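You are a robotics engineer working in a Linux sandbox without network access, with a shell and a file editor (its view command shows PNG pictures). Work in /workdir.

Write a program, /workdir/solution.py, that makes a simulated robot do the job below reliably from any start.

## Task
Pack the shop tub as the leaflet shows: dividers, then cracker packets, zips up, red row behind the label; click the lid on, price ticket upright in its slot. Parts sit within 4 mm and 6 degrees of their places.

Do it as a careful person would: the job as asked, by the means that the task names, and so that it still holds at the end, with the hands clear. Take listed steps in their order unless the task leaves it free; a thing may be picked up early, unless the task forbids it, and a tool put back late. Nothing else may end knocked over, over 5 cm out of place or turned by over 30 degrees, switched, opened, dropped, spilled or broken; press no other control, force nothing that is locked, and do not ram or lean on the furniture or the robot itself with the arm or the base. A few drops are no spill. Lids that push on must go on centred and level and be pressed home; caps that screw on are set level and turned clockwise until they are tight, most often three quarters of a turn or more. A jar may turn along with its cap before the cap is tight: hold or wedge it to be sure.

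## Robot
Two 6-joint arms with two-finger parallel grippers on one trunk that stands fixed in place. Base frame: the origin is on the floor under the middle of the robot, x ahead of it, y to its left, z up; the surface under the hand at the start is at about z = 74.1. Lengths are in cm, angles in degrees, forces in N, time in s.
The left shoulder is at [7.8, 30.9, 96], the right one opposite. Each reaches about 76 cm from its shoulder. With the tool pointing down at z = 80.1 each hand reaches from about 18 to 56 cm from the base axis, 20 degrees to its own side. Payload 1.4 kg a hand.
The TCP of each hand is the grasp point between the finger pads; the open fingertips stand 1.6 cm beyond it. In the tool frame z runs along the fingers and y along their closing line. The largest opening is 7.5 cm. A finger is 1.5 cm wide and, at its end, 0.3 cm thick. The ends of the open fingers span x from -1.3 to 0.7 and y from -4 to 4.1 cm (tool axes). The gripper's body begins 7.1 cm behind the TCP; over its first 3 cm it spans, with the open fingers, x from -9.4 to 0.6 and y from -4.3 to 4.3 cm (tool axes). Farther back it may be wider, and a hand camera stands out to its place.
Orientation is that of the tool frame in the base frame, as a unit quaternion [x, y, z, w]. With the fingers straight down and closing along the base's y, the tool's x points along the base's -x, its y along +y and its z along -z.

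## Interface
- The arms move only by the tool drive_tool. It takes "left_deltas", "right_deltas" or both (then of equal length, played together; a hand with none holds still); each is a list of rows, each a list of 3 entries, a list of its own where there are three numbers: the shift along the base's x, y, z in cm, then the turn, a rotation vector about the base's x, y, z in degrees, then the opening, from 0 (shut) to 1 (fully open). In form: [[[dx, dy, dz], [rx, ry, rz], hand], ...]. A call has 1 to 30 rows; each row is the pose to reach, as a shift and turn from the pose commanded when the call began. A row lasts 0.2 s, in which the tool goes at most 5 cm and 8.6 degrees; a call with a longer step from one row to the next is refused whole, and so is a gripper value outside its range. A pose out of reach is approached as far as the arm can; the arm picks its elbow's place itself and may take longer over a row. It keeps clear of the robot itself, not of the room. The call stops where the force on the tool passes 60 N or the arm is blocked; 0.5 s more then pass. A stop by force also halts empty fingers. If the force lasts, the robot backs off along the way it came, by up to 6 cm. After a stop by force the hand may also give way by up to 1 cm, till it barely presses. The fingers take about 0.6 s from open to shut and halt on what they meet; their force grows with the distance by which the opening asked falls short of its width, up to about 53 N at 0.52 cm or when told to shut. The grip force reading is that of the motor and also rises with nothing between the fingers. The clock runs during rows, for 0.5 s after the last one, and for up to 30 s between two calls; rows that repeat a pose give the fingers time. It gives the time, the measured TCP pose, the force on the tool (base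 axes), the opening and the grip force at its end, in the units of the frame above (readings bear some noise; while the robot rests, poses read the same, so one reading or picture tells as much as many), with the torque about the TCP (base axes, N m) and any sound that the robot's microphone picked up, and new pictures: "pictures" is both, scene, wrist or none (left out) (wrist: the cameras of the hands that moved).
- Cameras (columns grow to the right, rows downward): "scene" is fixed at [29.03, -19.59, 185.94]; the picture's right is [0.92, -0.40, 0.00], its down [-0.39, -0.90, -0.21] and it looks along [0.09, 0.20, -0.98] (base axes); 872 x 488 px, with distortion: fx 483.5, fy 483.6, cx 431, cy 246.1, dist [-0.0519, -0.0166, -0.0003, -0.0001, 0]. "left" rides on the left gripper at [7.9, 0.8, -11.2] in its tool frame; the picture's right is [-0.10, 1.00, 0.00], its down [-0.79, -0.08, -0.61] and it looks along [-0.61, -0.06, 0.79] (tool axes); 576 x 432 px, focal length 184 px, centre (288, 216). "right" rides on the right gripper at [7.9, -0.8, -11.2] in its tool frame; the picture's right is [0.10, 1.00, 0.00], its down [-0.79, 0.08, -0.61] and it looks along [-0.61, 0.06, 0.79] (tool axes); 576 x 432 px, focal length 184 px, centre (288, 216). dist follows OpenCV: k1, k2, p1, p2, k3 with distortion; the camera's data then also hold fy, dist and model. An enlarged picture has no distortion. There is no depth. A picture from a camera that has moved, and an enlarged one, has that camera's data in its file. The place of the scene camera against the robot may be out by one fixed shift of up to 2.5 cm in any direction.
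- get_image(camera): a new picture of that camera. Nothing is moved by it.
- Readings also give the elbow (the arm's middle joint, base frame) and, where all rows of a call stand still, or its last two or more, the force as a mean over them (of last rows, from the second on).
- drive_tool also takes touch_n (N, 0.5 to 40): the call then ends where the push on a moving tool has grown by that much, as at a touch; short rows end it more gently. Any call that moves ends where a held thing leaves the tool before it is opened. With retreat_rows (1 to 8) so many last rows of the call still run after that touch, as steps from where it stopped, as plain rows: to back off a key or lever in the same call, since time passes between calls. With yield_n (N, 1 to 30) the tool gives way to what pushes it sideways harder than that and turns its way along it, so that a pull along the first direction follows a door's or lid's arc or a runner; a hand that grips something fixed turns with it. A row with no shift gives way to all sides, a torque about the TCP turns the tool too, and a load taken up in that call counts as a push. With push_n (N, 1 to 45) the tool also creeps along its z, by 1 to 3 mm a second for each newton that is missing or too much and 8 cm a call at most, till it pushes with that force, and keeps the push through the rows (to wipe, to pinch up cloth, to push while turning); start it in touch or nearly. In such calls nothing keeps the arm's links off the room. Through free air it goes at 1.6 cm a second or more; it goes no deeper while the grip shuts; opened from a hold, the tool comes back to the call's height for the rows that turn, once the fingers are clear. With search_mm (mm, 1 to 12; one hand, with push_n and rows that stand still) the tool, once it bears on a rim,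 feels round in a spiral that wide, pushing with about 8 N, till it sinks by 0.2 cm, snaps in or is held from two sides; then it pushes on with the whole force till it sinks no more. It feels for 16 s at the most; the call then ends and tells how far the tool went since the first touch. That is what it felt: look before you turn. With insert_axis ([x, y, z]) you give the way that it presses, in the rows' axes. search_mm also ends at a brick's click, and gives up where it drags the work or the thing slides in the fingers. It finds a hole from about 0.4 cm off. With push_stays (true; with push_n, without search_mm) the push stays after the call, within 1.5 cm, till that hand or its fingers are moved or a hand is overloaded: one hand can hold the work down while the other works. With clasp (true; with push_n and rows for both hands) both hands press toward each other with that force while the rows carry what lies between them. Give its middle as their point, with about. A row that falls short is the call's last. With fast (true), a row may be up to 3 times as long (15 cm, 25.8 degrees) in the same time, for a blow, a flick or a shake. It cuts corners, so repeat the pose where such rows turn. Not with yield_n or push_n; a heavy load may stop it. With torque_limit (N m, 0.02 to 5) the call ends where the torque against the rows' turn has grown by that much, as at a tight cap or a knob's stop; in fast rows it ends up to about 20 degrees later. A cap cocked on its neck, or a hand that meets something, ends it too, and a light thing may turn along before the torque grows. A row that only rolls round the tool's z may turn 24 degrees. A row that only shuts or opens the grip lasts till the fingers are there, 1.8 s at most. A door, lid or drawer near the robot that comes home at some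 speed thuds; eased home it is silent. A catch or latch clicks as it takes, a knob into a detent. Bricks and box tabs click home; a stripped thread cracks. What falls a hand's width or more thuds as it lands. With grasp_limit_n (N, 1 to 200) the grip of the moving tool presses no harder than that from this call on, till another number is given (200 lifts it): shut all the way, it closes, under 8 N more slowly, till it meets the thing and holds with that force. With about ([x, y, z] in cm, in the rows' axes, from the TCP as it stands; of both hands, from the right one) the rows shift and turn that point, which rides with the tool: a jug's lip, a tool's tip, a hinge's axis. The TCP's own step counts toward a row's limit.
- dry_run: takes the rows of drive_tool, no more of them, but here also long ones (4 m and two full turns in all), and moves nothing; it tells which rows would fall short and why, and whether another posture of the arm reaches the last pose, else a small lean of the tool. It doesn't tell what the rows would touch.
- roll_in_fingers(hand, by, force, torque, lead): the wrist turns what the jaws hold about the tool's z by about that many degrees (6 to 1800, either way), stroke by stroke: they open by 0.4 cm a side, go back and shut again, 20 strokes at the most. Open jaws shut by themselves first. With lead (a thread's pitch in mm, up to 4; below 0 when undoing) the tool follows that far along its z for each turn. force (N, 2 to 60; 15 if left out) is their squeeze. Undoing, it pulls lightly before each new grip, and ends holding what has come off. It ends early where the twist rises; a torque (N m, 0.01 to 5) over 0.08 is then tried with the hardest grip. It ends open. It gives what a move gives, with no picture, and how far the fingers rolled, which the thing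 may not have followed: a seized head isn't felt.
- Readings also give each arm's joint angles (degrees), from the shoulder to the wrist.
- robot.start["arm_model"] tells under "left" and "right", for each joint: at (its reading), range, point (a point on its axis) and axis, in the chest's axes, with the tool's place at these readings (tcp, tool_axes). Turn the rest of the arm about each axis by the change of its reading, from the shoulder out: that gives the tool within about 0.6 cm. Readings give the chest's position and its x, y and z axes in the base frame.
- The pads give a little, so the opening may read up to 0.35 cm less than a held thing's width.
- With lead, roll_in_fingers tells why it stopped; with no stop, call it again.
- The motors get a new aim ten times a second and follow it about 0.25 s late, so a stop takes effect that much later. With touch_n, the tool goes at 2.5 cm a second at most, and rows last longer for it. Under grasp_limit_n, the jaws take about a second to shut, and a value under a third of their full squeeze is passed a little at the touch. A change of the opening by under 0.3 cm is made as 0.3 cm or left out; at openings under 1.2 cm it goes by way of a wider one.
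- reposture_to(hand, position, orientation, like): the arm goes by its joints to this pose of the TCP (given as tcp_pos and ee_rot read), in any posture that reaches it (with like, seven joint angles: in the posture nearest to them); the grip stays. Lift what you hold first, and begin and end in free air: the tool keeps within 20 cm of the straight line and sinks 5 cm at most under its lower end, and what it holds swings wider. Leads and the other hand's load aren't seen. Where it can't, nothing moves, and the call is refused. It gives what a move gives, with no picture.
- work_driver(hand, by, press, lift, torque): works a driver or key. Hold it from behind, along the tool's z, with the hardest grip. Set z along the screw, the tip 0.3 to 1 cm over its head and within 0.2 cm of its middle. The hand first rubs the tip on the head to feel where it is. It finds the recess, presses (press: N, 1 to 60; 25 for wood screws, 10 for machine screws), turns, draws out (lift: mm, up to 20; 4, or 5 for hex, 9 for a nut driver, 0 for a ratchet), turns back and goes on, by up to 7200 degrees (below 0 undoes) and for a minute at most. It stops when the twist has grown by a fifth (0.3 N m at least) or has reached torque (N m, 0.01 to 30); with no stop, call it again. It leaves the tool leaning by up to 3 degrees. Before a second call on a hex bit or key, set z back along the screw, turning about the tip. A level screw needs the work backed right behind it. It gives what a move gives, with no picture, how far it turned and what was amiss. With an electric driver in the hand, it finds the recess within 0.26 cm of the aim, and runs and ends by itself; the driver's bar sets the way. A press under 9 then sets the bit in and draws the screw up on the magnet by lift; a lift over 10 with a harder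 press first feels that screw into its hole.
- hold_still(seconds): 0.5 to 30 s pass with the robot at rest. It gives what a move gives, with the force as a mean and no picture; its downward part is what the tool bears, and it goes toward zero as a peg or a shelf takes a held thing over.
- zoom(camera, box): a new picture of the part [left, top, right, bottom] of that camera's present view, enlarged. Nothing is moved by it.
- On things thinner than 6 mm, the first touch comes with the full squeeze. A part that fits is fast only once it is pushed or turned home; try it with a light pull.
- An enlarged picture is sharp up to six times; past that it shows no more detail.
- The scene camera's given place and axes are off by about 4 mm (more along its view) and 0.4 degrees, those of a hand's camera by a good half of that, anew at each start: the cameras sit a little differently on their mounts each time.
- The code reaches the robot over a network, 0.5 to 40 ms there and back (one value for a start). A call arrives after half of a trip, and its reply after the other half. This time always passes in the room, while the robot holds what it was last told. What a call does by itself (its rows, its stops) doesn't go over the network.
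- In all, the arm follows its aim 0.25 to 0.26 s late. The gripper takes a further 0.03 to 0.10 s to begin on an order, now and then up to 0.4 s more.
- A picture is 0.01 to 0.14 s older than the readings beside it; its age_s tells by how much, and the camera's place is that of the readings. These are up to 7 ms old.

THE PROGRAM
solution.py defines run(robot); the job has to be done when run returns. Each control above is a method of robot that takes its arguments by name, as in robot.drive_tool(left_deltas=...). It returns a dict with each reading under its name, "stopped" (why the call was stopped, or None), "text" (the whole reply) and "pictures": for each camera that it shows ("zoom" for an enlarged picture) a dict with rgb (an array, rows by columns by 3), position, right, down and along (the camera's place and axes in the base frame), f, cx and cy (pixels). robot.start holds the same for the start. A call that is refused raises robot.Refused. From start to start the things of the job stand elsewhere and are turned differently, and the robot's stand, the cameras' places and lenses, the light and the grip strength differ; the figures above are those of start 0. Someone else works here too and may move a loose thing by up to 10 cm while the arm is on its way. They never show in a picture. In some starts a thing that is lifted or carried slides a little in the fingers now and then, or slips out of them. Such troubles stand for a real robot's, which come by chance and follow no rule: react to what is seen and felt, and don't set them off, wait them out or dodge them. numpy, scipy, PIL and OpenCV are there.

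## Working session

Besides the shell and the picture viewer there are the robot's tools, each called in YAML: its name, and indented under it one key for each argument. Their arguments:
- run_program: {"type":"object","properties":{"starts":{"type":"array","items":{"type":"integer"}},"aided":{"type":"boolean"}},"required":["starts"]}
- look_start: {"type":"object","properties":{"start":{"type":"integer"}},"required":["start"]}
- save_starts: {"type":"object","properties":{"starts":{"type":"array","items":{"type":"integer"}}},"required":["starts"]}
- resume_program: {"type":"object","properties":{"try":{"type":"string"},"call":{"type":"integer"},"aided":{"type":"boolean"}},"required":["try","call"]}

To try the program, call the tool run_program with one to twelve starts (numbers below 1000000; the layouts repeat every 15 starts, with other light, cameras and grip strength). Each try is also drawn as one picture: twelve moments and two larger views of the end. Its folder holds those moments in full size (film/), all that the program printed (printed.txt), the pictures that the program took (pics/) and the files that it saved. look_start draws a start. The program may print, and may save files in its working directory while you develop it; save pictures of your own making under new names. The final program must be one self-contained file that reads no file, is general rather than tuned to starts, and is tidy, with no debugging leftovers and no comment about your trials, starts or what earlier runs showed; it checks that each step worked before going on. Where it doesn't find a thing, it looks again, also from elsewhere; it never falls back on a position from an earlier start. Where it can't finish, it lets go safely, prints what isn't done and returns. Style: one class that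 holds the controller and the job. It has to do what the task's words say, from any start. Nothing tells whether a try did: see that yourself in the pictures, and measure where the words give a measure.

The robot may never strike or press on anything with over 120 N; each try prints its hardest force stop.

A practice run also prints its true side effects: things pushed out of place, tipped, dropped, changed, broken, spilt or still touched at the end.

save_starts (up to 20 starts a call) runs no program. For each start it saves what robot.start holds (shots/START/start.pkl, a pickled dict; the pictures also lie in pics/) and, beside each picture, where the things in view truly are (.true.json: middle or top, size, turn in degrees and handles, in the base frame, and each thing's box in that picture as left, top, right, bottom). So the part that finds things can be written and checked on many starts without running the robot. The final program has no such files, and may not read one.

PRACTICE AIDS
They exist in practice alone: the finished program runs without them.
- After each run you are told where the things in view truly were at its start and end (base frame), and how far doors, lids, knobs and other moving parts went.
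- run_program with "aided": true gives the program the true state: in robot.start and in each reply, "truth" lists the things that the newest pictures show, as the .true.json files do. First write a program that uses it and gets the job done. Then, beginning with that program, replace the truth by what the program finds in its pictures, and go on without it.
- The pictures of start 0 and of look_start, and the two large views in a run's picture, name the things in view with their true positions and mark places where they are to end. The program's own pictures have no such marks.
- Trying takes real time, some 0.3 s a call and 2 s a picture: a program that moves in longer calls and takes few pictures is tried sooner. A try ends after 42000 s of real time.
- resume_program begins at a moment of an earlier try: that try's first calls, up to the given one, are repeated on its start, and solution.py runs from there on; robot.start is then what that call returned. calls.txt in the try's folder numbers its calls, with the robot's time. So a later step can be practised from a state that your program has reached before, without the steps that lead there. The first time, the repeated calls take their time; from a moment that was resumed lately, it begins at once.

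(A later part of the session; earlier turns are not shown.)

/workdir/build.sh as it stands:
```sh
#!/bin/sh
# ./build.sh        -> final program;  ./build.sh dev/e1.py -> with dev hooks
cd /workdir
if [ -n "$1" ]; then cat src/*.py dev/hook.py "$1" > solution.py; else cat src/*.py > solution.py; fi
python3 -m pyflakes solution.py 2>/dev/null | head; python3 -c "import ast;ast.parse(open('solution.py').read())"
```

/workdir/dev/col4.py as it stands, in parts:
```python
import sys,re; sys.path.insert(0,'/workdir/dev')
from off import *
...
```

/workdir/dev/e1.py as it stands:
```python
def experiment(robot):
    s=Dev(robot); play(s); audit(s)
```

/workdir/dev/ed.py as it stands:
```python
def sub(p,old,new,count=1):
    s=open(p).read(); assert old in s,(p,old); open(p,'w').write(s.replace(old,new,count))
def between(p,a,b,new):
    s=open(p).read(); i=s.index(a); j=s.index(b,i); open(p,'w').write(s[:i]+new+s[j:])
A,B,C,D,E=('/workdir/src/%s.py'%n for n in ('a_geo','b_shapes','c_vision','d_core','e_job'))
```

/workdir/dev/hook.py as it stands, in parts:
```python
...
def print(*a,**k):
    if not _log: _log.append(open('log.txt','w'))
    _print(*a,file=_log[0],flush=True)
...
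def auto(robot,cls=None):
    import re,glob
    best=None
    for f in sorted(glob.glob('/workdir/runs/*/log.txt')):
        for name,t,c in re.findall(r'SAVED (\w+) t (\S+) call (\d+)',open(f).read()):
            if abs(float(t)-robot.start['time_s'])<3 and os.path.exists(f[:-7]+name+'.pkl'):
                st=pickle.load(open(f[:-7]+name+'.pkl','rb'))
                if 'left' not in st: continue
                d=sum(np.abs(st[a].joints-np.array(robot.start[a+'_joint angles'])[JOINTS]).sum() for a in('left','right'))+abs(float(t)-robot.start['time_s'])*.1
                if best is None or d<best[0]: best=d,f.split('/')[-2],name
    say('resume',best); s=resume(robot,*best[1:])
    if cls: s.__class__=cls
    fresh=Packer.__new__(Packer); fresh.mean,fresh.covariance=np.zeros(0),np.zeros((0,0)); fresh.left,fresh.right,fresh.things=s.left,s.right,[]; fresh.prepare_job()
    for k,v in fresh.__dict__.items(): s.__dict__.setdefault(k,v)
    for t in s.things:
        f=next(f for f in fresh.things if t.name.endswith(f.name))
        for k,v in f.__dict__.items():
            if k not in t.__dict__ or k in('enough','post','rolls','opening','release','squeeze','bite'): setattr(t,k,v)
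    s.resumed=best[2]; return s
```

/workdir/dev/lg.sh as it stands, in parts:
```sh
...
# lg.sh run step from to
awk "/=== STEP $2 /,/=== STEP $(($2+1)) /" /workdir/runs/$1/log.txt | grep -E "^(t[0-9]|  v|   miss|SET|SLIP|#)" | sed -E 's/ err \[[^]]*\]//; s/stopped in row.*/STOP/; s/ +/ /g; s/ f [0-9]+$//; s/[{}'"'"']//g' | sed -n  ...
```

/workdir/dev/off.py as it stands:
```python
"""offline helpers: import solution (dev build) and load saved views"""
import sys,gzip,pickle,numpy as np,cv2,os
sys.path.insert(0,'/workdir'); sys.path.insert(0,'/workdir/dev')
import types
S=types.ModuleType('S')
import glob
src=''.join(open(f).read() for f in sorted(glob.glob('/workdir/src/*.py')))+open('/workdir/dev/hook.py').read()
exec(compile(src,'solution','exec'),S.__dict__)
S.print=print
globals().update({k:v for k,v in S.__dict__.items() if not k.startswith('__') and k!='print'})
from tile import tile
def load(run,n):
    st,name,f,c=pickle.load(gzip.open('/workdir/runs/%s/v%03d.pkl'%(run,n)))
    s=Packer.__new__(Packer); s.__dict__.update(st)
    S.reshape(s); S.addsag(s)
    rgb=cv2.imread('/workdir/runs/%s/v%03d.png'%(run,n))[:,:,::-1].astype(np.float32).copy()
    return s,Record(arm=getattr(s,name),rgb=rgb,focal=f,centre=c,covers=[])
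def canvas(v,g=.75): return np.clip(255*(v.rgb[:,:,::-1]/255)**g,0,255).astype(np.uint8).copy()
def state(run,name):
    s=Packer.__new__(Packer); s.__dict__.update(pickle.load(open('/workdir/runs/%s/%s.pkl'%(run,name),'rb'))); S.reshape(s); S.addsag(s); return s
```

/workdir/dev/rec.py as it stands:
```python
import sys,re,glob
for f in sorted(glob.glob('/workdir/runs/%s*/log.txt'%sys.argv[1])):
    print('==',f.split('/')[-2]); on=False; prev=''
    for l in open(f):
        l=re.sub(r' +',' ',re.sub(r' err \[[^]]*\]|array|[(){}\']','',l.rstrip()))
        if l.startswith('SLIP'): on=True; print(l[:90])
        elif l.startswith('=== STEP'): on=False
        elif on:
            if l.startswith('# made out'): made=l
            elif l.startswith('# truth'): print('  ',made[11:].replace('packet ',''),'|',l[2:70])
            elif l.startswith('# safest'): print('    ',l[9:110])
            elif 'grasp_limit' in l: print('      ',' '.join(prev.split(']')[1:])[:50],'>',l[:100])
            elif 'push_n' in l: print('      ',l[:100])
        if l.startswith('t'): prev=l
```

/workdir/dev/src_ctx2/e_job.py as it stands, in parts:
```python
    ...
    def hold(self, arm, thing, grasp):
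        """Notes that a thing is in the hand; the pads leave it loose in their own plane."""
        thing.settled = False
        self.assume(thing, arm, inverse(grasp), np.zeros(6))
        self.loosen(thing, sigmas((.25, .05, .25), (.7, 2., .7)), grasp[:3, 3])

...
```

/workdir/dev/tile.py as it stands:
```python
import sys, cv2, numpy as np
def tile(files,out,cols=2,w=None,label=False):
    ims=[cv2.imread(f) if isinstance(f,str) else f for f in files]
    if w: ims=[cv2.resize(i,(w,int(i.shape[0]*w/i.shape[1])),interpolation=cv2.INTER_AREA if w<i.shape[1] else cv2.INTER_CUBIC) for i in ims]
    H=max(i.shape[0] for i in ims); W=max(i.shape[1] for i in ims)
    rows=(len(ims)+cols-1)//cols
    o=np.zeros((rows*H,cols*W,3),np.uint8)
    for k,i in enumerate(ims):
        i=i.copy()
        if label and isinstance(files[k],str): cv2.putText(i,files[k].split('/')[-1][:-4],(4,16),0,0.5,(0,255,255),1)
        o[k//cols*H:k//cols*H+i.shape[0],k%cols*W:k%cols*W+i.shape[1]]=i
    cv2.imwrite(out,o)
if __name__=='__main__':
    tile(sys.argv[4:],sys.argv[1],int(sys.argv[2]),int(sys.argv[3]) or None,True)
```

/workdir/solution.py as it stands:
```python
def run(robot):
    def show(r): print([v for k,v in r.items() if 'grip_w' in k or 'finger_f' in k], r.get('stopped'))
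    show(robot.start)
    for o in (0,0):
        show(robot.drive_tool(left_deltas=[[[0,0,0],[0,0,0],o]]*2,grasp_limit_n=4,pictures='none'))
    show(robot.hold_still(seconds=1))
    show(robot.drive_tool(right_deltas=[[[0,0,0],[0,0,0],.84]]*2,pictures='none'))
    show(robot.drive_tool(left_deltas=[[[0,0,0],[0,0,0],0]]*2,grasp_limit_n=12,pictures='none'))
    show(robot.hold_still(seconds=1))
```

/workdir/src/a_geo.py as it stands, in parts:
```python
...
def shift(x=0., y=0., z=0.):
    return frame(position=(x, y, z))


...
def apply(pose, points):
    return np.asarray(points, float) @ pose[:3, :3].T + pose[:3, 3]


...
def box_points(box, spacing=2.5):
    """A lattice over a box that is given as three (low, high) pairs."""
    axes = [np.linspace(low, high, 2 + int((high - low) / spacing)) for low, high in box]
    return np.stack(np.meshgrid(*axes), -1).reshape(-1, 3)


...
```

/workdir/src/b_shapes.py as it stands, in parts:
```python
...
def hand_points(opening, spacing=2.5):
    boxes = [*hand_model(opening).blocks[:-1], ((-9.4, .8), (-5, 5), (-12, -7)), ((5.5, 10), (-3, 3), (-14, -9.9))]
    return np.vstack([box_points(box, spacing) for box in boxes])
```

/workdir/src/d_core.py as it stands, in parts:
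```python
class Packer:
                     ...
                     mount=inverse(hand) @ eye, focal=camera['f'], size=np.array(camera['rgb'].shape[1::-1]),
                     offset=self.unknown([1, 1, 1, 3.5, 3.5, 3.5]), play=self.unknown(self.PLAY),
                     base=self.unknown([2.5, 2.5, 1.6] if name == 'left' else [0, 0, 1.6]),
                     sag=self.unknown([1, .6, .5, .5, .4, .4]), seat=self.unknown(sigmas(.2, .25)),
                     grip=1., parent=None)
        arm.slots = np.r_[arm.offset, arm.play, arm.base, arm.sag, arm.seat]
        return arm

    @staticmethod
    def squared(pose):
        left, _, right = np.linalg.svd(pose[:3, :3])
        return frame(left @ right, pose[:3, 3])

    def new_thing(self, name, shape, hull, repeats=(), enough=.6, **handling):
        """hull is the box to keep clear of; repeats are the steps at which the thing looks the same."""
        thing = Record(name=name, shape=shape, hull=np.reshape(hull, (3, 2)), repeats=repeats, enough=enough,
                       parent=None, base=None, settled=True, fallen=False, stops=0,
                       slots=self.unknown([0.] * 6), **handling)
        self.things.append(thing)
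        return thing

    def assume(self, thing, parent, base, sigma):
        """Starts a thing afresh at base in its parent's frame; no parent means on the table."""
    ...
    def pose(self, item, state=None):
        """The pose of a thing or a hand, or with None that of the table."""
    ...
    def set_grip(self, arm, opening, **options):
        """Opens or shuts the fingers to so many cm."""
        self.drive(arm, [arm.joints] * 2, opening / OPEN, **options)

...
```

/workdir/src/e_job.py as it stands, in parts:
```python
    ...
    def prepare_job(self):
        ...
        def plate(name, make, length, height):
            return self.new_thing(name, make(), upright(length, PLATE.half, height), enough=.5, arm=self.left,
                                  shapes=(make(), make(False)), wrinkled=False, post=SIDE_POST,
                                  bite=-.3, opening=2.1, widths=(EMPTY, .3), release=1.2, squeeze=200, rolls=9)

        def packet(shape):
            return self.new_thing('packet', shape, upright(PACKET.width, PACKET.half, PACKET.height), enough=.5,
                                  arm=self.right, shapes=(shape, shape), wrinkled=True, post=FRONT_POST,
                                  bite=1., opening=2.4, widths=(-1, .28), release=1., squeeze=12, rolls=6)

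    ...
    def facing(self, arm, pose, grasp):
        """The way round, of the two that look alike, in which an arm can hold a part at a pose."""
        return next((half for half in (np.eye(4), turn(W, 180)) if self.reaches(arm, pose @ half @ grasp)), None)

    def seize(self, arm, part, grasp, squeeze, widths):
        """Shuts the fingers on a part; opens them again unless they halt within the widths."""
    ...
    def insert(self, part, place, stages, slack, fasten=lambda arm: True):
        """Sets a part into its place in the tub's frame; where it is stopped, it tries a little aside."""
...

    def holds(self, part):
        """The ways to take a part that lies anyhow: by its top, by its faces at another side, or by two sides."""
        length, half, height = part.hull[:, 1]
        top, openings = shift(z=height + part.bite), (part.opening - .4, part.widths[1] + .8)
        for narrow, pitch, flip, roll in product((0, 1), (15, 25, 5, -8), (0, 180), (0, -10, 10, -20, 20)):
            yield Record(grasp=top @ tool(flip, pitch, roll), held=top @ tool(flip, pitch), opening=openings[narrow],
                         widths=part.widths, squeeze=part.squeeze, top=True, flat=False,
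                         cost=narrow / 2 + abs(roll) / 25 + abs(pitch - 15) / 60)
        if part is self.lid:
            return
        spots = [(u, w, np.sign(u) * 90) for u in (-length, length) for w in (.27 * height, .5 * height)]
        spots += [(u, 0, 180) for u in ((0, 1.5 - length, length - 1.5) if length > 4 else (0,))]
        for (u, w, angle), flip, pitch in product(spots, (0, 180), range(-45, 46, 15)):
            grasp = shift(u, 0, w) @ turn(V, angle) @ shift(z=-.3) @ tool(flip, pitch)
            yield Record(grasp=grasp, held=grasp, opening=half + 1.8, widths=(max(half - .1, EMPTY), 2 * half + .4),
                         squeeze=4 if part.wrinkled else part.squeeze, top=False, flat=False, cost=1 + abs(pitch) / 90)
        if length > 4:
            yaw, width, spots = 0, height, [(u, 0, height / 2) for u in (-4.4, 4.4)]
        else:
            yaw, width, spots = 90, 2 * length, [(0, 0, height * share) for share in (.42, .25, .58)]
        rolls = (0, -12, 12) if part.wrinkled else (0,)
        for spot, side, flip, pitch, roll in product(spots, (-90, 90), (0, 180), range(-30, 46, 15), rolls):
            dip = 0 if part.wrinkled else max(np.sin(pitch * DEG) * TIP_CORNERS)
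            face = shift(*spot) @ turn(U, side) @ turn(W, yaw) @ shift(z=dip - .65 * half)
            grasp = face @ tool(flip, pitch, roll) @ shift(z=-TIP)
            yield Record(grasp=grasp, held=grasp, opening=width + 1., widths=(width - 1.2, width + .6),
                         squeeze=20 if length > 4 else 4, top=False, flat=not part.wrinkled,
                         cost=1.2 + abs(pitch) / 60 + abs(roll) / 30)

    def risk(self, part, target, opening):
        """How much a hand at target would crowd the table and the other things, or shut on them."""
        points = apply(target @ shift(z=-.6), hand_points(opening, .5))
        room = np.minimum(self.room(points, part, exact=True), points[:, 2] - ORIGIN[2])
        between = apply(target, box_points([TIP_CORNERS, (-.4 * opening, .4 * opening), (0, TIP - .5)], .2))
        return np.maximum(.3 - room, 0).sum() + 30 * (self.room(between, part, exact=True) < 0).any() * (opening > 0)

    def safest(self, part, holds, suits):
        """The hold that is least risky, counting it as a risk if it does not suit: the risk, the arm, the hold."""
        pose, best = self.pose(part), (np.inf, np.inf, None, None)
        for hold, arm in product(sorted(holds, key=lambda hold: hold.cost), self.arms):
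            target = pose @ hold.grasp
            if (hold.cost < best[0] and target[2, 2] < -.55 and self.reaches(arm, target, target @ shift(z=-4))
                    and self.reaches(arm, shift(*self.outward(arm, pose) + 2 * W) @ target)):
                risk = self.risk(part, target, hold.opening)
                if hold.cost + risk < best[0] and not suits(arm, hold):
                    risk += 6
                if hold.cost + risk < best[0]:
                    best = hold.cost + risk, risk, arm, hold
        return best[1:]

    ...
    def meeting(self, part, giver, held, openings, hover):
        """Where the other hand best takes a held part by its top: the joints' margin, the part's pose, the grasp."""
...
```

```bash
cd /workdir && cat > /tmp/e.py <<'EOF'
import sys; sys.path.insert(0,'/workdir/dev')
from ed import *
between(E,"    def risk(","    def safest(",'''    def risk(self, part, target, opening):
        """How much a hand at target and its wrist would crowd the table and the other things, or shut on them."""
        points = np.vstack([hand_points(opening, .5), box_points(((-11, 2), (-5, 5), (-26, -12)), 1.5)])
        points = apply(target @ shift(z=-.6), points)
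        room = np.minimum(self.room(points, part, exact=True), points[:, 2] - ORIGIN[2])
        jaws = TIP_CORNERS, (-.4 * opening, .4 * opening), (0, TIP + (.2 if opening < 3 else -.5))
        pinched = opening > 0 and (self.room(apply(target, box_points(jaws, .2)), part, exact=True) < 0).any()
        return np.maximum(.3 - room, 0).sum() + 30 * pinched

''')
sub(E,"bite=-.3, opening=2.1, widths=(EMPTY, .3), release=1.2, squeeze=200, rolls=9)","bite=-.3, opening=2.1, widths=(EMPTY, .3), release=1.2, squeezes=(200, 200), rolls=9)")
sub(E,"bite=1., opening=2.4, widths=(-1, .28), release=1., squeeze=12, rolls=6)","bite=1., opening=2.4, widths=(-1, .21), release=1., squeezes=(12, 4), rolls=6)")
EOF
echo skip; grep -n "squeeze" src/*.py
```

```text
skip
src/e_job.py:11:                                  bite=-.3, opening=2.1, widths=(EMPTY, .3), release=1.2, squeeze=200, rolls=9)
src/e_job.py:16:                                  bite=1., opening=2.4, widths=(-1, .28), release=1., squeeze=12, rolls=6)
src/e_job.py:25:                                  bite=.1, opening=3., widths=(1., 2.1), release=2.6, squeeze=200, rolls=21)
src/e_job.py:354:    def seize(self, arm, part, grasp, squeeze, widths):
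src/e_job.py:358:            self.set_grip(arm, 0, grasp_limit_n=squeeze)
src/e_job.py:385:                     and self.seize(arm, part, part.grasp, part.squeeze, part.widths))
src/e_job.py:533:                         widths=part.widths, squeeze=part.squeeze, top=True, flat=False,
src/e_job.py:542:                         squeeze=4 if part.wrinkled else part.squeeze, top=False, flat=False, cost=1 + abs(pitch) / 90)
src/e_job.py:553:                         squeeze=20 if length > 4 else 4, top=False, flat=not part.wrinkled,
src/e_job.py:648:            self.seize(arm, part, hold.held, hold.squeeze, hold.widths)
src/e_job.py:688:            taken = self.seize(taker, part, grasp, part.squeeze, (part.widths[0], .8))
```

```bash
cd /workdir && cat > /tmp/e.py <<'EOF'
import sys; sys.path.insert(0,'/workdir/dev')
from ed import *
between(E,"    def risk(","    def safest(",'''    def risk(self, part, target, opening):
        """How much a hand at target and its wrist would crowd the table and the other things, or shut on them."""
        points = np.vstack([hand_points(opening, .5), box_points(((-11, 2), (-5, 5), (-26, -12)), 1.5)])
        points = apply(target @ shift(z=-.6), points)
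        room = np.minimum(self.room(points, part, exact=True), points[:, 2] - ORIGIN[2])
        jaws = TIP_CORNERS, (-.4 * opening, .4 * opening), (0, TIP + (.2 if opening < 3 else -.5))
        pinched = opening > 0 and (self.room(apply(target, box_points(jaws, .2)), part, exact=True) < 0).any()
        return np.maximum(.3 - room, 0).sum() + 30 * pinched

''')
sub(E,"widths=(-1, .28)","widths=(-1, .21)")
sub(E,"squeeze=4 if part.wrinkled else part.squeeze, top=False","squeeze=self.gently(part), top=False")
sub(E,"""            taken = self.seize(taker, part, grasp, part.squeeze, (part.widths[0], .8))
            if taken:
                self.set_grip(giver, width + 1.4)
""","""            taken = self.seize(taker, part, grasp, self.gently(part), (part.widths[0], .8))
            if taken:
                self.set_grip(giver, width + 1.4)
                self.set_grip(taker, 0, grasp_limit_n=part.squeeze)
""")
sub(E,"""    def holds(self, part):
""","""    @staticmethod
    def gently(part):
        \"\"\"The squeeze that a part stands anywhere: only its zip lets a packet be held firmly.\"\"\"
        return 4 if part.wrinkled else part.squeeze

    def holds(self, part):
""")
EOF
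python3 /tmp/e.py; cat > /tmp/t.py <<'EOF'
import sys,re; sys.path.insert(0,'/workdir/dev')
from off import *
for run,n,step in (('068_start141','hunted324',9),('068_start144','hunted584',14),('068_start151','hunted488',17)):
    s=state(run,n); part=[p for p in s.things if p.fallen][0]; part.widths=(-1,.21)
    row,number=divmod(step-7,3); hover=shift(.7)@NEAR_SITE@shift((1 - number) * TUB.cell, (row - 1.5) * TUB.row,11)
    def suits(arm, hold):
        if hold.top: return s.facing(arm, hover, hold.held) is not None
        return s.meeting(part, arm, hold.held, hold.widths, hover)[0] > 5
    r=s.safest(part,list(s.holds(part)),suits)
    print(run,'risk %.1f'%r[0],r[1].name,'cost %.2f op %.1f'%(r[2].cost,r[2].opening),r[2].grasp[:3,3].round(1),'z',(s.pose(part)@r[2].grasp)[:3,2].round(2))
EOF
python3 /tmp/t.py; grep -h "SAVED slip" runs/068_start{141,143,144,150,160}/log.txt
```

```text
068_start141 risk 31.8 right cost 0.40 op 2.0 [0.  0.  9.5] z [ 0.62 -0.2  -0.76]
068_start144 risk 1.2 right cost 1.47 op 1.0 [0.  0.  9.5] z [ 0.2  -0.34 -0.92]
068_start151 risk 0.0 right cost 1.20 op 6.4 [ 0.  -0.9  2.1] z [-0.01  0.01 -1.  ]
SAVED slip209 t 339.4 call 209
SAVED slip292 t 517.8 call 292
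SAVED slip464 t 826.9 call 464
SAVED slip292 t 460.2 call 292
SAVED slip237 t 408.8 call 237
SAVED slip500 t 861.2 call 500
SAVED slip208 t 350.2 call 208
SAVED slip544 t 911.3 call 544
SAVED slip253 t 396.3 call 253
SAVED slip578 t 1056.0 call 578
```

```bash
cd /workdir && python3 dev/rec.py 068 | cut -c1-200 | awk '/start143/,/start144/; /start150/,/start151/'; rm -rf runs/068_*/pics runs/068_*/v[0-9]* runs/069* runs/07[0-5]_*; ./build.sh dev/e6.py; cat dev/e3.py; du -sh runs
```

```text
== 068_start143
SLIP at step 10 orange packet t 460.2 [ 35.61 -7.3 87.62 -90.44]
   orange v 151 [ 39.6 -17.4 76.6] yaw -60 tilt 90 M 1.77 flip 1.77 next 0.00 117s | truth yaw -6.0 tilt 90
     risk 0.0 right, cost 1.00 op 2.8, [-2.4, 0. , 2.3], z, [ 0., -0., -1.] 16s
        w 2.98 F [-0.1 -0.1 -0.2  touch_n: 8 > t600.7 r [ 39.57 -15.35 78.99] w 1.73 F [ 0. -0.3 1.7] grasp_limit_n: 12
        w 2.4 F [-0.5 -0.5 0.3  > t631.2 l [ 42.03 2.77 101.32] w 0.02 F [ 1.2 -0.4 0.1] grasp_limit_n: 12
== 068_start144
== 068_start150
SLIP at step 8 red packet t 350.2 [ 32.78 -1.39 86.5 -88.92]
   red v 108 [33.6 -0.3 81.3] yaw 143 tilt 63 M 1.83 flip 1.83 next 0.00 113s | truth yaw -38.0 tilt 64
     risk 0.0 right, cost 1.17 op 2.8, [-2.4, 0. , 4.2], z, [-0.52, 0.65, -0.56] 31s
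        w 2.72 F [ 0.8 -0.1 -0.2  touch_n: 8 > t504.1 r [34.94 -1.38 83.12] w 1.79 F [-1. 0.3 -0.6] grasp_limit_n: 12
        w 2.4 F [-0.7 0.7 0.   > t528.5 l [ 42.68 3.85 100.29] w 0.0 F [-1.3 0.6 -1. ] grasp_limit_n: 12
SLIP at step 18 white packet t 911.3 [ 58.67 -23.48 81.44 -62.76]
   white v 251 [ 53.7 -26.4 78.4] yaw -64 tilt 91 M 1.86 flip 1.86 next 0.00 80s | truth yaw -63.0 tilt 90
     risk 0.0 right, cost 1.20 op 6.4, [0. , 0.9, 4.9], z, [ 0.02, -0. , -1. ] 7s
        w 6.56 F [-0.5 0. 0.7  touch_n: 8 > t1086.9 r [ 53.41 -26.56 79.24] w 5.06 F [1.2 0.1 1.4] grasp_limit_n: 4
        w 2.4 F [-1. 0. -0.4  > t1117.0 l [41.4 4.19 98.84] w 0.03 F [-0.8 0.8 0.3] grasp_limit_n: 12
== 068_start151
def experiment(robot):
    s=auto(robot); first=int(s.resumed[1:])+1
    play(s,first,first+N-1); audit(s)
N=3
2.1G	runs
```

resume_program:
  try: "068_start143"
  call: 292
  aided: true

```text
start 143: the program ran to its end; ended at 658 s after 93 calls; force stops 0; side effects: shop bag orange broken; picture: runs/076_start143/film.png
truly, at the start (base frame, cm): shop tub middle [53.6, -8.3, 78.6], turned -115.0 degrees; red cracker packet middle [47.3, -33.0, 78.6], turned -92.0 degrees; red cracker packet middle [57.4, -26.5, 78.6], turned -92.0 degrees; red cracker packet middle [42.2, -39.7, 78.6], turned -92.0 degrees; orange cracker packet middle [42.8, -25.9, 78.6], turned -92.0 degrees; orange cracker packet middle [56.8, -40.3, 78.6], turned -92.0 degrees; orange cracker packet middle [52.2, -33.2, 78.6], turned -92.0 degrees; green cracker packet middle [52.5, -26.3, 78.6], turned -92.0 degrees; green cracker packet middle [42.5, -32.8, 78.6], turned -92.0 degrees; green cracker packet middle [51.9, -40.1, 78.6], turned -92.0 degrees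; white cracker packet middle [57.1, -33.4, 78.6], turned -92.0 degrees; white cracker packet middle [47.6, -26.1, 78.6], turned -92.0 degrees; white cracker packet middle [47.0, -39.9, 78.6], turned -92.0 degrees; short divider middle [55.2, 31.1, 77.0], turned -123.0 degrees; short divider middle [57.3, 29.7, 77.0], turned -123.0 degrees; long divider middle [59.4, 28.3, 77.0], turned -123.0 degrees
truly, at the end (base frame, cm): shop tub middle [37.1, -0.6, 78.6], turned -90.0 degrees; red cracker packet middle [32.7, 5.5, 78.4], turned -90.0 degrees; red cracker packet middle [57.4, -26.5, 78.6], turned -92.0 degrees; red cracker packet middle [32.7, -0.7, 78.4], turned -90.0 degrees; orange cracker packet middle [32.6, -6.9, 78.4], turned -90.0 degrees; orange cracker packet middle [56.8, -40.3, 78.6], turned -92.0 degrees; orange cracker packet middle [35.6, -6.8, 78.4], turned 90.0 degrees; green cracker packet middle [52.5, -26.3, 78.6], turned -92.0 degrees; green cracker packet middle [42.5, -32.8, 78.6], turned -92.0 degrees; green cracker packet middle [51.9, -40.1, 78.6], turned -92.0 degrees; white cracker packet middle [57.1, -33.4, 78.6], turned -92.0 degrees; white cracker packet middle [47.6, -26.1, 78.6], turned -92.0 degrees; white cracker packet middle [47.0, -39.9, 78.6], turned -92.0 degrees; short divider middle [37.2, -3.7, 76.8], turned 180.0 degrees; short divider middle [37.2, 2.6, 76.8], turned 180.0 degrees; long divider middle [40.1, -0.6, 76.8], turned 90.0 degrees
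resume (np.float64(0.0), '068_start143', 'slip292')

AUDIT pac12 39.28 y2 t0; div3 0.19 y0 t2;
real 263 s
```

resume_program:
  try: "068_start150"
  call: 208
  aided: true

```text
start 150: the program ran to its end; ended at 630 s after 140 calls; force stops 0; side effects: shop bag red broken; picture: runs/077_start150/film.png
truly, at the start (base frame, cm): shop tub middle [52.2, 3.5, 78.8], turned -78.0 degrees; red cracker packet middle [49.8, -26.6, 78.8], turned -62.0 degrees; red cracker packet middle [55.0, -16.4, 78.8], turned -62.0 degrees; red cracker packet middle [48.8, -34.6, 78.8], turned -62.0 degrees; orange cracker packet middle [42.7, -22.9, 78.8], turned -62.0 degrees; orange cracker packet middle [61.1, -28.1, 78.8], turned -62.0 degrees; orange cracker packet middle [53.9, -24.4, 78.8], turned -62.0 degrees; green cracker packet middle [50.9, -18.6, 78.8], turned -62.0 degrees; green cracker packet middle [45.7, -28.7, 78.8], turned -62.0 degrees; green cracker packet middle [57.0, -30.3, 78.8], turned -62.0 degrees; white cracker packet middle [58.0, -22.3, 78.8], turned -62.0 degrees; white cracker packet middle [46.8, -20.8, 78.8], turned -62.0 degrees; white cracker packet middle [52.9, -32.4, 78.8], turned -62.0 degrees; short divider middle [42.7, 33.9, 77.2], turned -127.0 degrees; short divider middle [44.6, 32.5, 77.2], turned -127.0 degrees; long divider middle [46.5, 31.0, 77.2], turned -127.0 degrees
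truly, at the end (base frame, cm): shop tub middle [35.9, 0.3, 78.8], turned -90.0 degrees; red cracker packet middle [32.1, 0.4, 78.6], turned -89.0 degrees; red cracker packet middle [55.0, -16.4, 78.8], turned -62.0 degrees; red cracker packet middle [31.7, -5.7, 78.6], turned 91.0 degrees; orange cracker packet middle [42.7, -22.9, 78.8], turned -62.0 degrees; orange cracker packet middle [61.1, -28.1, 78.8], turned -62.0 degrees; orange cracker packet middle [53.9, -24.4, 78.8], turned -62.0 degrees; green cracker packet middle [50.9, -18.6, 78.8], turned -62.0 degrees; green cracker packet middle [45.7, -28.7, 78.8], turned -62.0 degrees; green cracker packet middle [57.0, -30.3, 78.8], turned -62.0 degrees; white cracker packet middle [58.0, -22.3, 78.8], turned -62.0 degrees; white cracker packet middle [46.8, -20.8, 78.8], turned -62.0 degrees; white cracker packet middle [52.9, -32.4, 78.8], turned -62.0 degrees; short divider middle [36.0, -2.7, 77.0], turned -180.0 degrees; short divider middle [36.0, 3.2, 77.0], turned -180.0 degrees; long divider middle [38.7, 0.3, 77.0], turned 90.0 degrees
resume (np.float64(0.0), '068_start150', 'slip208')

AUDIT pac12 36.26 y28 t0; div3 0.15 y0 t0;
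real 391 s
```

resume_program:
  try: "068_start141"
  call: 292
  aided: true

```text
start 141: the program ran to its end; ended at 828 s after 124 calls; force stops 0; side effects: shop bag green broken; picture: runs/078_start141/film.png
truly, at the start (base frame, cm): shop tub middle [58.0, -6.0, 79.6], turned -117.0 degrees; red cracker packet middle [50.3, -31.1, 79.6], turned -129.0 degrees; red cracker packet middle [62.1, -31.9, 79.6], turned -129.0 degrees; red cracker packet middle [42.2, -33.4, 79.6], turned -129.0 degrees; orange cracker packet middle [50.9, -22.7, 79.6], turned -129.0 degrees; orange cracker packet middle [53.4, -42.5, 79.6], turned -129.0 degrees; orange cracker packet middle [54.0, -34.2, 79.6], turned -129.0 degrees; green cracker packet middle [58.4, -28.9, 79.6], turned -129.0 degrees; green cracker packet middle [46.5, -28.1, 79.6], turned -129.0 degrees; green cracker packet middle [49.7, -39.5, 79.6], turned -129.0 degrees; white cracker packet middle [57.8, -37.2, 79.6], turned -129.0 degrees; white cracker packet middle [54.6, -25.8, 79.6], turned -129.0 degrees; white cracker packet middle [45.9, -36.4, 79.6], turned -129.0 degrees; short divider middle [48.2, 20.0, 78.0], turned -78.0 degrees; short divider middle [50.7, 20.5, 78.0], turned -78.0 degrees; long divider middle [53.1, 21.0, 78.0], turned -78.0 degrees
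truly, at the end (base frame, cm): shop tub middle [36.1, -2.0, 79.6], turned -95.0 degrees; red cracker packet middle [31.8, -1.5, 79.4], turned -95.0 degrees; red cracker packet middle [62.6, -31.9, 79.6], turned -130.0 degrees; red cracker packet middle [31.4, -7.7, 79.4], turned -95.0 degrees; orange cracker packet middle [51.2, -22.9, 79.6], turned -130.0 degrees; orange cracker packet middle [53.5, -42.7, 79.6], turned -130.0 degrees; orange cracker packet middle [54.3, -34.3, 79.6], turned -130.0 degrees; green cracker packet middle [31.9, 4.7, 79.3], turned -95.0 degrees; green cracker packet middle [46.8, -28.1, 79.6], turned -130.0 degrees; green cracker packet middle [49.8, -39.6, 79.6], turned -130.0 degrees; white cracker packet middle [58.0, -37.4, 79.6], turned -130.0 degrees; white cracker packet middle [55.0, -26.0, 79.6], turned -130.0 degrees; white cracker packet middle [46.1, -36.5, 79.6], turned -130.0 degrees; short divider middle [35.9, -5.0, 77.8], turned -5.0 degrees; short divider middle [36.4, 1.1, 77.8], turned -5.0 degrees; long divider middle [39.1, -2.2, 77.8], turned -95.0 degrees
resume (np.float64(0.0), '068_start141', 'slip292')

AUDIT pac12 39.74 y35 t6; div3 0.13 y0 t0;
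real 394 s
```

```bash
cd /workdir; for r in 076_start143 077_start150 078_start141; do echo "== $r"; grep -E "^(t[0-9]|#|SL|SET)" runs/$r/log.txt | sed -E 's/ err \[[^]]*\]//; s/stopped in row.*/STOP/; s/ +/ /g' | grep -B2 -A2 -E "grasp_limit|safest|push_n" | cut -c1-150; done; tail -42 runs/076_start143/calls.txt | tr '\n' ';'
```

```text
== 076_start143
# made out orange packet v 151 [ 39.6 -17.4 76.6] yaw -59 tilt 90 M 1.78 flip 1.78 next 0.00 34s
# truth yaw -6.0 tilt 90 
# safest risk 0.0 ('right', 'cost 1.00 op 2.8', array([-2.4, 0. , 2.3]), 'z', array([ 0., -0., -1.])) 2s
t588.8 r [ 39.52 -15.4 90.02] w 2.98 F [-1.8 -0.3 -0.2] 
t593.2 r [ 39.31 -15.41 83.04] w 2.98 F [-1.3 -0.1 -0.4] {'touch_n': 10} 
t595.4 r [ 39.5 -15.44 81.08] w 2.98 F [-0.5 -0.7 -0.1] {'touch_n': 10} 
t597.4 r [ 39.69 -15.43 78.98] w 2.98 F [-1. 0.1 0.1] {'touch_n': 8} 
t599.5 r [ 39.61 -15.42 78.91] w 1.62 F [ 0. -0.7 -0.3] {'grasp_limit_n': 4} 
t601.6 r [ 39.52 -15.4 89.78] w 1.62 F [ 0.9 -0.4 -0.5] 
t615.0 r [44.15 -3.03 96.79] w 1.62 F [ 0.3 -0.4 0.1] 
--
t623.8 l [ 41.64 5.3 102.14] w 2.4 F [0.3 0.7 1.5] 
t626.7 l [ 42.2 3.76 100.83] w 2.4 F [-0.9 0.3 -0.3] 
t629.4 l [ 42.22 3.75 100.78] w 0.02 F [-0.3 0. 0. ] {'grasp_limit_n': 4} 
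t630.5 r [44.19 -2.99 96.75] w 3.03 F [ 1.3 0.1 -0.1] 
t631.4 l [ 42.22 3.76 100.77] w 0.03 F [-0.6 -0.5 0.1] {'grasp_limit_n': 12} 
t633.3 r [ 42.41 -8.87 100.06] w 3.03 F [ 0.4 0.4 -0.8] 
t637.1 r [ 15.01 -11.88 104. ] w 1.12 F [ 1. -0.5 0.8] 
== 077_start150
# made out red packet v 108 [33.6 -0.2 81.3] yaw 143 tilt 63 M 1.84 flip 1.84 next 0.00 32s
# truth yaw -38.0 tilt 64 
# safest risk 0.0 ('right', 'cost 1.17 op 2.8', array([-2.4, 0. , 4.2]), 'z', array([-0.52, 0.65, -0.56])) 7s
t493.4 r [37.01 -3.83 92.37] w 2.72 F [ 0.2 -0.2 -0.1] 
t497.7 r [36.87 -3.78 85.36] w 2.72 F [-0.1 0.3 0.4] {'touch_n': 10} 
t500.4 r [35.74 -2.65 84.07] w 2.72 F [-2.8 -0.3 1. ] {'touch_n': 10} 
t502.2 r [35.06 -1.24 82.93] w 2.72 F [ 0.7 0.5 -0.1] {'touch_n': 8} 
t503.8 r [34.96 -1.12 83. ] w 1.86 F [-0.9 -0.7 0.3] {'grasp_limit_n': 4} 
t506.0 r [34.93 -1.31 93.82] w 1.86 F [1.7 1. 0.4] 
t513.1 r [43.49 -1.42 98.86] w 1.86 F [ 1. -0.1 0. ] 
--
t522.3 l [ 42.34 6.09 101.71] w 2.4 F [ 0.2 -0.3 0.4] 
t525.4 l [ 42.61 3.87 100.72] w 2.4 F [ 0.3 -0.1 0.9] 
t528.1 l [ 42.63 3.82 100.61] w 0.03 F [-0.9 -0.4 0.8] {'grasp_limit_n': 4} 
t529.3 r [43.53 -1.43 98.95] w 3.3 F [ 0.3 -0.1 -0.3] 
t530.2 l [ 42.63 3.82 100.61] w 0.03 F [ 0.5 0.2 -1.2] {'grasp_limit_n': 12} 
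t532.1 r [ 42.82 -7.25 102.66] w 3.3 F [-0.8 -0.3 -0.7] 
t535.9 r [ 14.94 -11.97 104.08] w 1.09 F [-0.3 0.2 0.4] 
--
t577.2 r [ 36.61 -10.47 86.5 ] w 2.59 F [1.6 0.4 0.1] 
t578.7 r [ 36.6 -10.48 83.88] w 2.59 F [-1.3 -1. 0.5] {'touch_n': 12} 
t581.0 r [ 36.59 -10.46 83.82] w 0.22 F [0.1 0.6 1. ] {'grasp_limit_n': 30} 
t582.8 r [33.49 -9.53 83.94] w 0.22 F [ 0.4 -0.1 -0.8] 
t583.9 r [33.48 -9.54 83.96] w 2.62 F [1.3 0.2 0.4] 
== 078_start141
# made out red packet v 136 [ 60.2 -30. 79.9] yaw -130 tilt 49 M 1.67 flip 1.67 next 0.00 25s
# truth yaw -129.0 tilt 48 
# safest risk 31.6 ('right', 'cost 0.40 op 2.0', array([0. , 0. , 9.5]), 'z', array([ 0.62, -0.2 , -0.76])) 2s
# make_room False
# safest risk 0.0 ('right', 'cost 1.81 op 0.0', array([0.3, 2.1, 6. ]), 'z', array([ 0.43, 0.25, -0.87])) 1s
t642.5 r [ 58.33 -31.33 92.94] w 0.0 F [ 2.6 -0.2 -0.3] 
t647.0 r [ 58.35 -31.21 86.33] w 0.0 F [-0.1 0.9 -0.4] {'touch_n': 10} 
t650.1 r [ 59.12 -30.7 84.24] w 0.0 F [-1.3 -0.7 0.7] {'touch_n': 10} 
t651.2 r [ 60.13 -30.12 82.66] w 0.0 F [-0.8 -0.9 1.3] 
t653.3 r [ 60.27 -30.21 82.28] w 0.0 F [-1.4 0.1 2.5] {'push_n': 3} 
t655.7 r [ 63.66 -32.11 80.66] w 0.0 F [-2.9 -0.2 0.8] {'push_n': 3} 
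t656.6 r [ 63.19 -32.38 81.35] w 0.0 F [1. 0.2 0.4] 
t658.4 r [ 63.11 -32.37 88.37] w 0.0 F [ 2.5 -0.2 0. ] 
--
# made out red packet v 150 [ 60.1 -30. 79.8] yaw -130 tilt 53 M 1.62 flip 1.62 next 0.00 25s
# truth yaw -129.0 tilt 53 
# safest risk 1.4 ('right', 'cost 1.47 op 1.1', array([0. , 0. , 9.5]), 'z', array([ 0.64, -0. , -0.77])) 2s
t780.1 r [ 54.33 -27.18 92.94] w 1.06 F [1. 0.3 0.2] 
t784.8 r [ 54.27 -27.15 86.19] w 1.06 F [-0.8 1.2 0.3] {'touch_n': 10} 
t787.5 r [ 55.57 -27.41 84.33] w 1.06 F [-1.4 -0.1 -0.4] {'touch_n': 10} 
t789.7 r [ 57.53 -27.66 83.99] w 1.06 F [ 0.5 -0.4 0.7] {'touch_n': 8} STOP
t791.7 r [ 57.26 -27.58 83.74] w 0.23 F [-0.8 0.9 0.7] {'grasp_limit_n': 12} 
t793.9 r [ 57.27 -27.56 94.62] w 0.02 F [-0.8 -0.1 -0.8] 
t797.9 l [ 15.15 11.93 104.05] w 1.2 F [-0.4 0.6 -0.2] 
344 595.4 s drive_tool;345 595.4 s zoom;346 597.4 s drive_tool;347 599.5 s drive_tool;348 601.6 s drive_tool;349 608.3 s drive_tool;350 612.4 s drive_tool;351 615.0 s drive_tool;352 617.7 s drive_tool;353 617.7 s zoom;354 618.2 s zoom;355 620.8 s drive_tool;356 620.8 s zoom;357 621.4 s zoom;358 623.8 s drive_tool;359 623.8 s zoom;360 624.4 s zoom;361 626.7 s drive_tool;362 629.4 s drive_tool;363 630.5 s drive_tool;364 631.4 s drive_tool;365 633.3 s drive_tool;366 637.1 s drive_tool;367 641.3 s drive_tool;368 641.3 s zoom;369 643.5 s drive_tool;370 643.5 s zoom;371 644.7 s zoom;372 647.6 s drive_tool;373 647.6 s zoom;374 648.2 s zoom;375 651.3 s drive_tool;376 651.4 s zoom;377 652.0 s zoom;378 653.4 s drive_tool;379 654.6 s drive_tool;380 656.3 s drive_tool;381 656.3 s zoom;382 657.0 s zoom;383 657.5 s get_image;384 657.6 s get_image;385 657.6 s get_image;
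```

```bash
cd /workdir && sed -i "s/'release','squeeze','bite')/'release','squeeze','bite','widths')/" dev/hook.py && cat > solution.py <<'EOF'
def run(robot):
    def show(r): print([v for k,v in r.items() if 'grip_w' in k or 'finger_f' in k], r.get('stopped'))
    show(robot.start)
    show(robot.hold_still(seconds=1))
EOF
```

```text
(no output)
```

resume_program:
  try: "076_start143"
  call: 361

```text
start 143: the program ran to its end; ended at 628 s after 1 calls; force stops 0; side effects: shop bag orange broken; shop bag orange is still touched; picture: runs/079_start143/film.png
truly, at the start (base frame, cm): shop tub middle [53.6, -8.3, 78.6], turned -115.0 degrees; red cracker packet middle [47.3, -33.0, 78.6], turned -92.0 degrees; red cracker packet middle [57.4, -26.5, 78.6], turned -92.0 degrees; red cracker packet middle [42.2, -39.7, 78.6], turned -92.0 degrees; orange cracker packet middle [42.8, -25.9, 78.6], turned -92.0 degrees; orange cracker packet middle [56.8, -40.3, 78.6], turned -92.0 degrees; orange cracker packet middle [52.2, -33.2, 78.6], turned -92.0 degrees; green cracker packet middle [52.5, -26.3, 78.6], turned -92.0 degrees; green cracker packet middle [42.5, -32.8, 78.6], turned -92.0 degrees; green cracker packet middle [51.9, -40.1, 78.6], turned -92.0 degrees; white cracker packet middle [57.1, -33.4, 78.6], turned -92.0 degrees; white cracker packet middle [47.6, -26.1, 78.6], turned -92.0 degrees; white cracker packet middle [47.0, -39.9, 78.6], turned -92.0 degrees; short divider middle [55.2, 31.1, 77.0], turned -123.0 degrees; short divider middle [57.3, 29.7, 77.0], turned -123.0 degrees; long divider middle [59.4, 28.3, 77.0], turned -123.0 degrees
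truly, at the end (base frame, cm): shop tub middle [37.1, -0.6, 78.6], turned -90.0 degrees; red cracker packet middle [32.7, 5.5, 78.4], turned -90.0 degrees; red cracker packet middle [57.4, -26.5, 78.6], turned -92.0 degrees; red cracker packet middle [32.7, -0.7, 78.4], turned -90.0 degrees; orange cracker packet middle [32.6, -6.9, 78.4], turned -90.0 degrees; orange cracker packet middle [56.8, -40.3, 78.6], turned -92.0 degrees; orange cracker packet middle [44.0, 0.9, 96.6], turned 73.0 degrees; green cracker packet middle [52.5, -26.3, 78.6], turned -92.0 degrees; green cracker packet middle [42.5, -32.8, 78.6], turned -92.0 degrees; green cracker packet middle [51.9, -40.1, 78.6], turned -92.0 degrees; white cracker packet middle [57.1, -33.4, 78.6], turned -92.0 degrees; white cracker packet middle [47.6, -26.1, 78.6], turned -92.0 degrees; white cracker packet middle [47.0, -39.9, 78.6], turned -92.0 degrees; short divider middle [37.2, -3.7, 76.8], turned 180.0 degrees; short divider middle [37.2, 2.6, 76.8], turned 180.0 degrees; long divider middle [40.1, -0.6, 76.8], turned 90.0 degrees
[2.4, 0.1, 1.62, 5.4] None
[2.4, 0.1, 1.62, 4.5] None
```

resume_program:
  try: "076_start143"
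  call: 346

```text
start 143: the program ran to its end; ended at 599 s after 1 calls; force stops 0; side effects: none; picture: runs/080_start143/film.png
truly, at the start (base frame, cm): shop tub middle [53.6, -8.3, 78.6], turned -115.0 degrees; red cracker packet middle [47.3, -33.0, 78.6], turned -92.0 degrees; red cracker packet middle [57.4, -26.5, 78.6], turned -92.0 degrees; red cracker packet middle [42.2, -39.7, 78.6], turned -92.0 degrees; orange cracker packet middle [42.8, -25.9, 78.6], turned -92.0 degrees; orange cracker packet middle [56.8, -40.3, 78.6], turned -92.0 degrees; orange cracker packet middle [52.2, -33.2, 78.6], turned -92.0 degrees; green cracker packet middle [52.5, -26.3, 78.6], turned -92.0 degrees; green cracker packet middle [42.5, -32.8, 78.6], turned -92.0 degrees; green cracker packet middle [51.9, -40.1, 78.6], turned -92.0 degrees; white cracker packet middle [57.1, -33.4, 78.6], turned -92.0 degrees; white cracker packet middle [47.6, -26.1, 78.6], turned -92.0 degrees; white cracker packet middle [47.0, -39.9, 78.6], turned -92.0 degrees; short divider middle [55.2, 31.1, 77.0], turned -123.0 degrees; short divider middle [57.3, 29.7, 77.0], turned -123.0 degrees; long divider middle [59.4, 28.3, 77.0], turned -123.0 degrees
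truly, at the end (base frame, cm): shop tub middle [37.1, -0.6, 78.6], turned -90.0 degrees; red cracker packet middle [32.7, 5.5, 78.4], turned -90.0 degrees; red cracker packet middle [57.4, -26.5, 78.6], turned -92.0 degrees; red cracker packet middle [32.7, -0.7, 78.4], turned -90.0 degrees; orange cracker packet middle [32.6, -6.9, 78.4], turned -90.0 degrees; orange cracker packet middle [56.8, -40.3, 78.6], turned -92.0 degrees; orange cracker packet middle [39.9, -16.4, 76.4], turned -6.0 degrees; green cracker packet middle [52.5, -26.3, 78.6], turned -92.0 degrees; green cracker packet middle [42.5, -32.8, 78.6], turned -92.0 degrees; green cracker packet middle [51.9, -40.1, 78.6], turned -92.0 degrees; white cracker packet middle [57.1, -33.4, 78.6], turned -92.0 degrees; white cracker packet middle [47.6, -26.1, 78.6], turned -92.0 degrees; white cracker packet middle [47.0, -39.9, 78.6], turned -92.0 degrees; short divider middle [37.2, -3.7, 76.8], turned 180.0 degrees; short divider middle [37.2, 2.6, 76.8], turned 180.0 degrees; long divider middle [40.1, -0.6, 76.8], turned 90.0 degrees
[1.21, 0.1, 2.98, 0.0] None
[1.21, 0.1, 2.98, 0.2] None
```

```bash
cd /workdir && cat > solution.py <<'EOF'
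def run(robot):
    def show(r): print([v for k,v in r.items() if 'right_grip_w' in k or 'right_finger_f' in k], r.get('stopped'), r['time_s'], r.get('heard'))
    show(robot.drive_tool(right_deltas=[[[0,0,0],[0,0,0],0]]*2,grasp_limit_n=1.5,pictures='none'))
    show(robot.hold_still(seconds=1))
    show(robot.drive_tool(right_deltas=[[[0,0,1.5*k],[0,0,0],0] for k in range(1,7)],pictures='none'))
    show(robot.hold_still(seconds=1))
EOF
```

```text
(no output)
```

resume_program:
  try: "076_start143"
  call: 346

```text
start 143: the program ran to its end; ended at 604 s after 4 calls; force stops 0; side effects: shop bag orange is still touched; picture: runs/081_start143/film.png
truly, at the start (base frame, cm): shop tub middle [53.6, -8.3, 78.6], turned -115.0 degrees; red cracker packet middle [47.3, -33.0, 78.6], turned -92.0 degrees; red cracker packet middle [57.4, -26.5, 78.6], turned -92.0 degrees; red cracker packet middle [42.2, -39.7, 78.6], turned -92.0 degrees; orange cracker packet middle [42.8, -25.9, 78.6], turned -92.0 degrees; orange cracker packet middle [56.8, -40.3, 78.6], turned -92.0 degrees; orange cracker packet middle [52.2, -33.2, 78.6], turned -92.0 degrees; green cracker packet middle [52.5, -26.3, 78.6], turned -92.0 degrees; green cracker packet middle [42.5, -32.8, 78.6], turned -92.0 degrees; green cracker packet middle [51.9, -40.1, 78.6], turned -92.0 degrees; white cracker packet middle [57.1, -33.4, 78.6], turned -92.0 degrees; white cracker packet middle [47.6, -26.1, 78.6], turned -92.0 degrees; white cracker packet middle [47.0, -39.9, 78.6], turned -92.0 degrees; short divider middle [55.2, 31.1, 77.0], turned -123.0 degrees; short divider middle [57.3, 29.7, 77.0], turned -123.0 degrees; long divider middle [59.4, 28.3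, 77.0], turned -123.0 degrees
truly, at the end (base frame, cm): shop tub middle [37.1, -0.6, 78.6], turned -90.0 degrees; red cracker packet middle [32.7, 5.5, 78.4], turned -90.0 degrees; red cracker packet middle [57.4, -26.5, 78.6], turned -92.0 degrees; red cracker packet middle [32.7, -0.7, 78.4], turned -90.0 degrees; orange cracker packet middle [32.6, -6.9, 78.4], turned -90.0 degrees; orange cracker packet middle [56.8, -40.3, 78.6], turned -92.0 degrees; orange cracker packet middle [39.9, -16.4, 85.2], turned -168.0 degrees; green cracker packet middle [52.5, -26.3, 78.6], turned -92.0 degrees; green cracker packet middle [42.5, -32.8, 78.6], turned -92.0 degrees; green cracker packet middle [51.9, -40.1, 78.6], turned -92.0 degrees; white cracker packet middle [57.1, -33.4, 78.6], turned -92.0 degrees; white cracker packet middle [47.6, -26.1, 78.6], turned -92.0 degrees; white cracker packet middle [47.0, -39.9, 78.6], turned -92.0 degrees; short divider middle [37.2, -3.7, 76.8], turned 180.0 degrees; short divider middle [37.2, 2.6, 76.8], turned 180.0 degrees; long divider middle [40.1, -0.6, 76.8], turned 90.0 degrees
[2.01, 1.9] None 599.0 None
[2.01, 1.4] None 600.5 None
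[2.01, 1.3] None 602.2 None
[2.01, 1.7] None 603.7 None
```

```bash
cd /workdir && cat > /tmp/e.py <<'EOF'
import sys; sys.path.insert(0,'/workdir/dev')
from ed import *
sub(E,"return 4 if part.wrinkled else part.squeeze","return 2 if part.wrinkled else part.squeeze")
sub(E,"squeeze=20 if length > 4 else 4, top=False","squeeze=min(20 if length > 4 else 4, self.gently(part)), top=False")
EOF
python3 /tmp/e.py; rm -rf runs/07[6-9]_* runs/08[01]_*; ./build.sh dev/e6.py
```

```text
(no output)
```

resume_program:
  try: "068_start143"
  call: 292
  aided: true

```text
start 143: the program ran to its end; ended at 697 s after 116 calls; force stops 0; side effects: shop bag orange broken; picture: runs/082_start143/film.png
truly, at the start (base frame, cm): shop tub middle [53.6, -8.3, 78.6], turned -115.0 degrees; red cracker packet middle [47.3, -33.0, 78.6], turned -92.0 degrees; red cracker packet middle [57.4, -26.5, 78.6], turned -92.0 degrees; red cracker packet middle [42.2, -39.7, 78.6], turned -92.0 degrees; orange cracker packet middle [42.8, -25.9, 78.6], turned -92.0 degrees; orange cracker packet middle [56.8, -40.3, 78.6], turned -92.0 degrees; orange cracker packet middle [52.2, -33.2, 78.6], turned -92.0 degrees; green cracker packet middle [52.5, -26.3, 78.6], turned -92.0 degrees; green cracker packet middle [42.5, -32.8, 78.6], turned -92.0 degrees; green cracker packet middle [51.9, -40.1, 78.6], turned -92.0 degrees; white cracker packet middle [57.1, -33.4, 78.6], turned -92.0 degrees; white cracker packet middle [47.6, -26.1, 78.6], turned -92.0 degrees; white cracker packet middle [47.0, -39.9, 78.6], turned -92.0 degrees; short divider middle [55.2, 31.1, 77.0], turned -123.0 degrees; short divider middle [57.3, 29.7, 77.0], turned -123.0 degrees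; long divider middle [59.4, 28.3, 77.0], turned -123.0 degrees
truly, at the end (base frame, cm): shop tub middle [34.2, 0.6, 78.6], turned -89.0 degrees; red cracker packet middle [29.6, 6.6, 78.4], turned -90.0 degrees; red cracker packet middle [57.4, -26.5, 78.6], turned -92.0 degrees; red cracker packet middle [29.8, 0.5, 78.4], turned -89.0 degrees; orange cracker packet middle [29.8, -5.7, 78.4], turned -89.0 degrees; orange cracker packet middle [56.8, -40.3, 78.6], turned -92.0 degrees; orange cracker packet middle [33.0, -5.6, 78.4], turned 92.0 degrees; green cracker packet middle [52.5, -26.3, 78.6], turned -92.0 degrees; green cracker packet middle [42.5, -32.8, 78.6], turned -92.0 degrees; green cracker packet middle [51.9, -40.1, 78.6], turned -92.0 degrees; white cracker packet middle [57.1, -33.4, 78.6], turned -92.0 degrees; white cracker packet middle [47.6, -26.1, 78.6], turned -92.0 degrees; white cracker packet middle [47.0, -39.9, 78.6], turned -92.0 degrees; short divider middle [34.3, -2.6, 76.8], turned -179.0 degrees; short divider middle [34.2, 3.7, 76.8], turned -179.0 degrees; long divider middle [37.1, 0.6, 76.8], turned 91.0 degrees
resume (np.float64(0.0), '068_start143', 'slip292')

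AUDIT pac12 41.76 y3 t0; div3 0.17 y0 t1;
real 299 s
```

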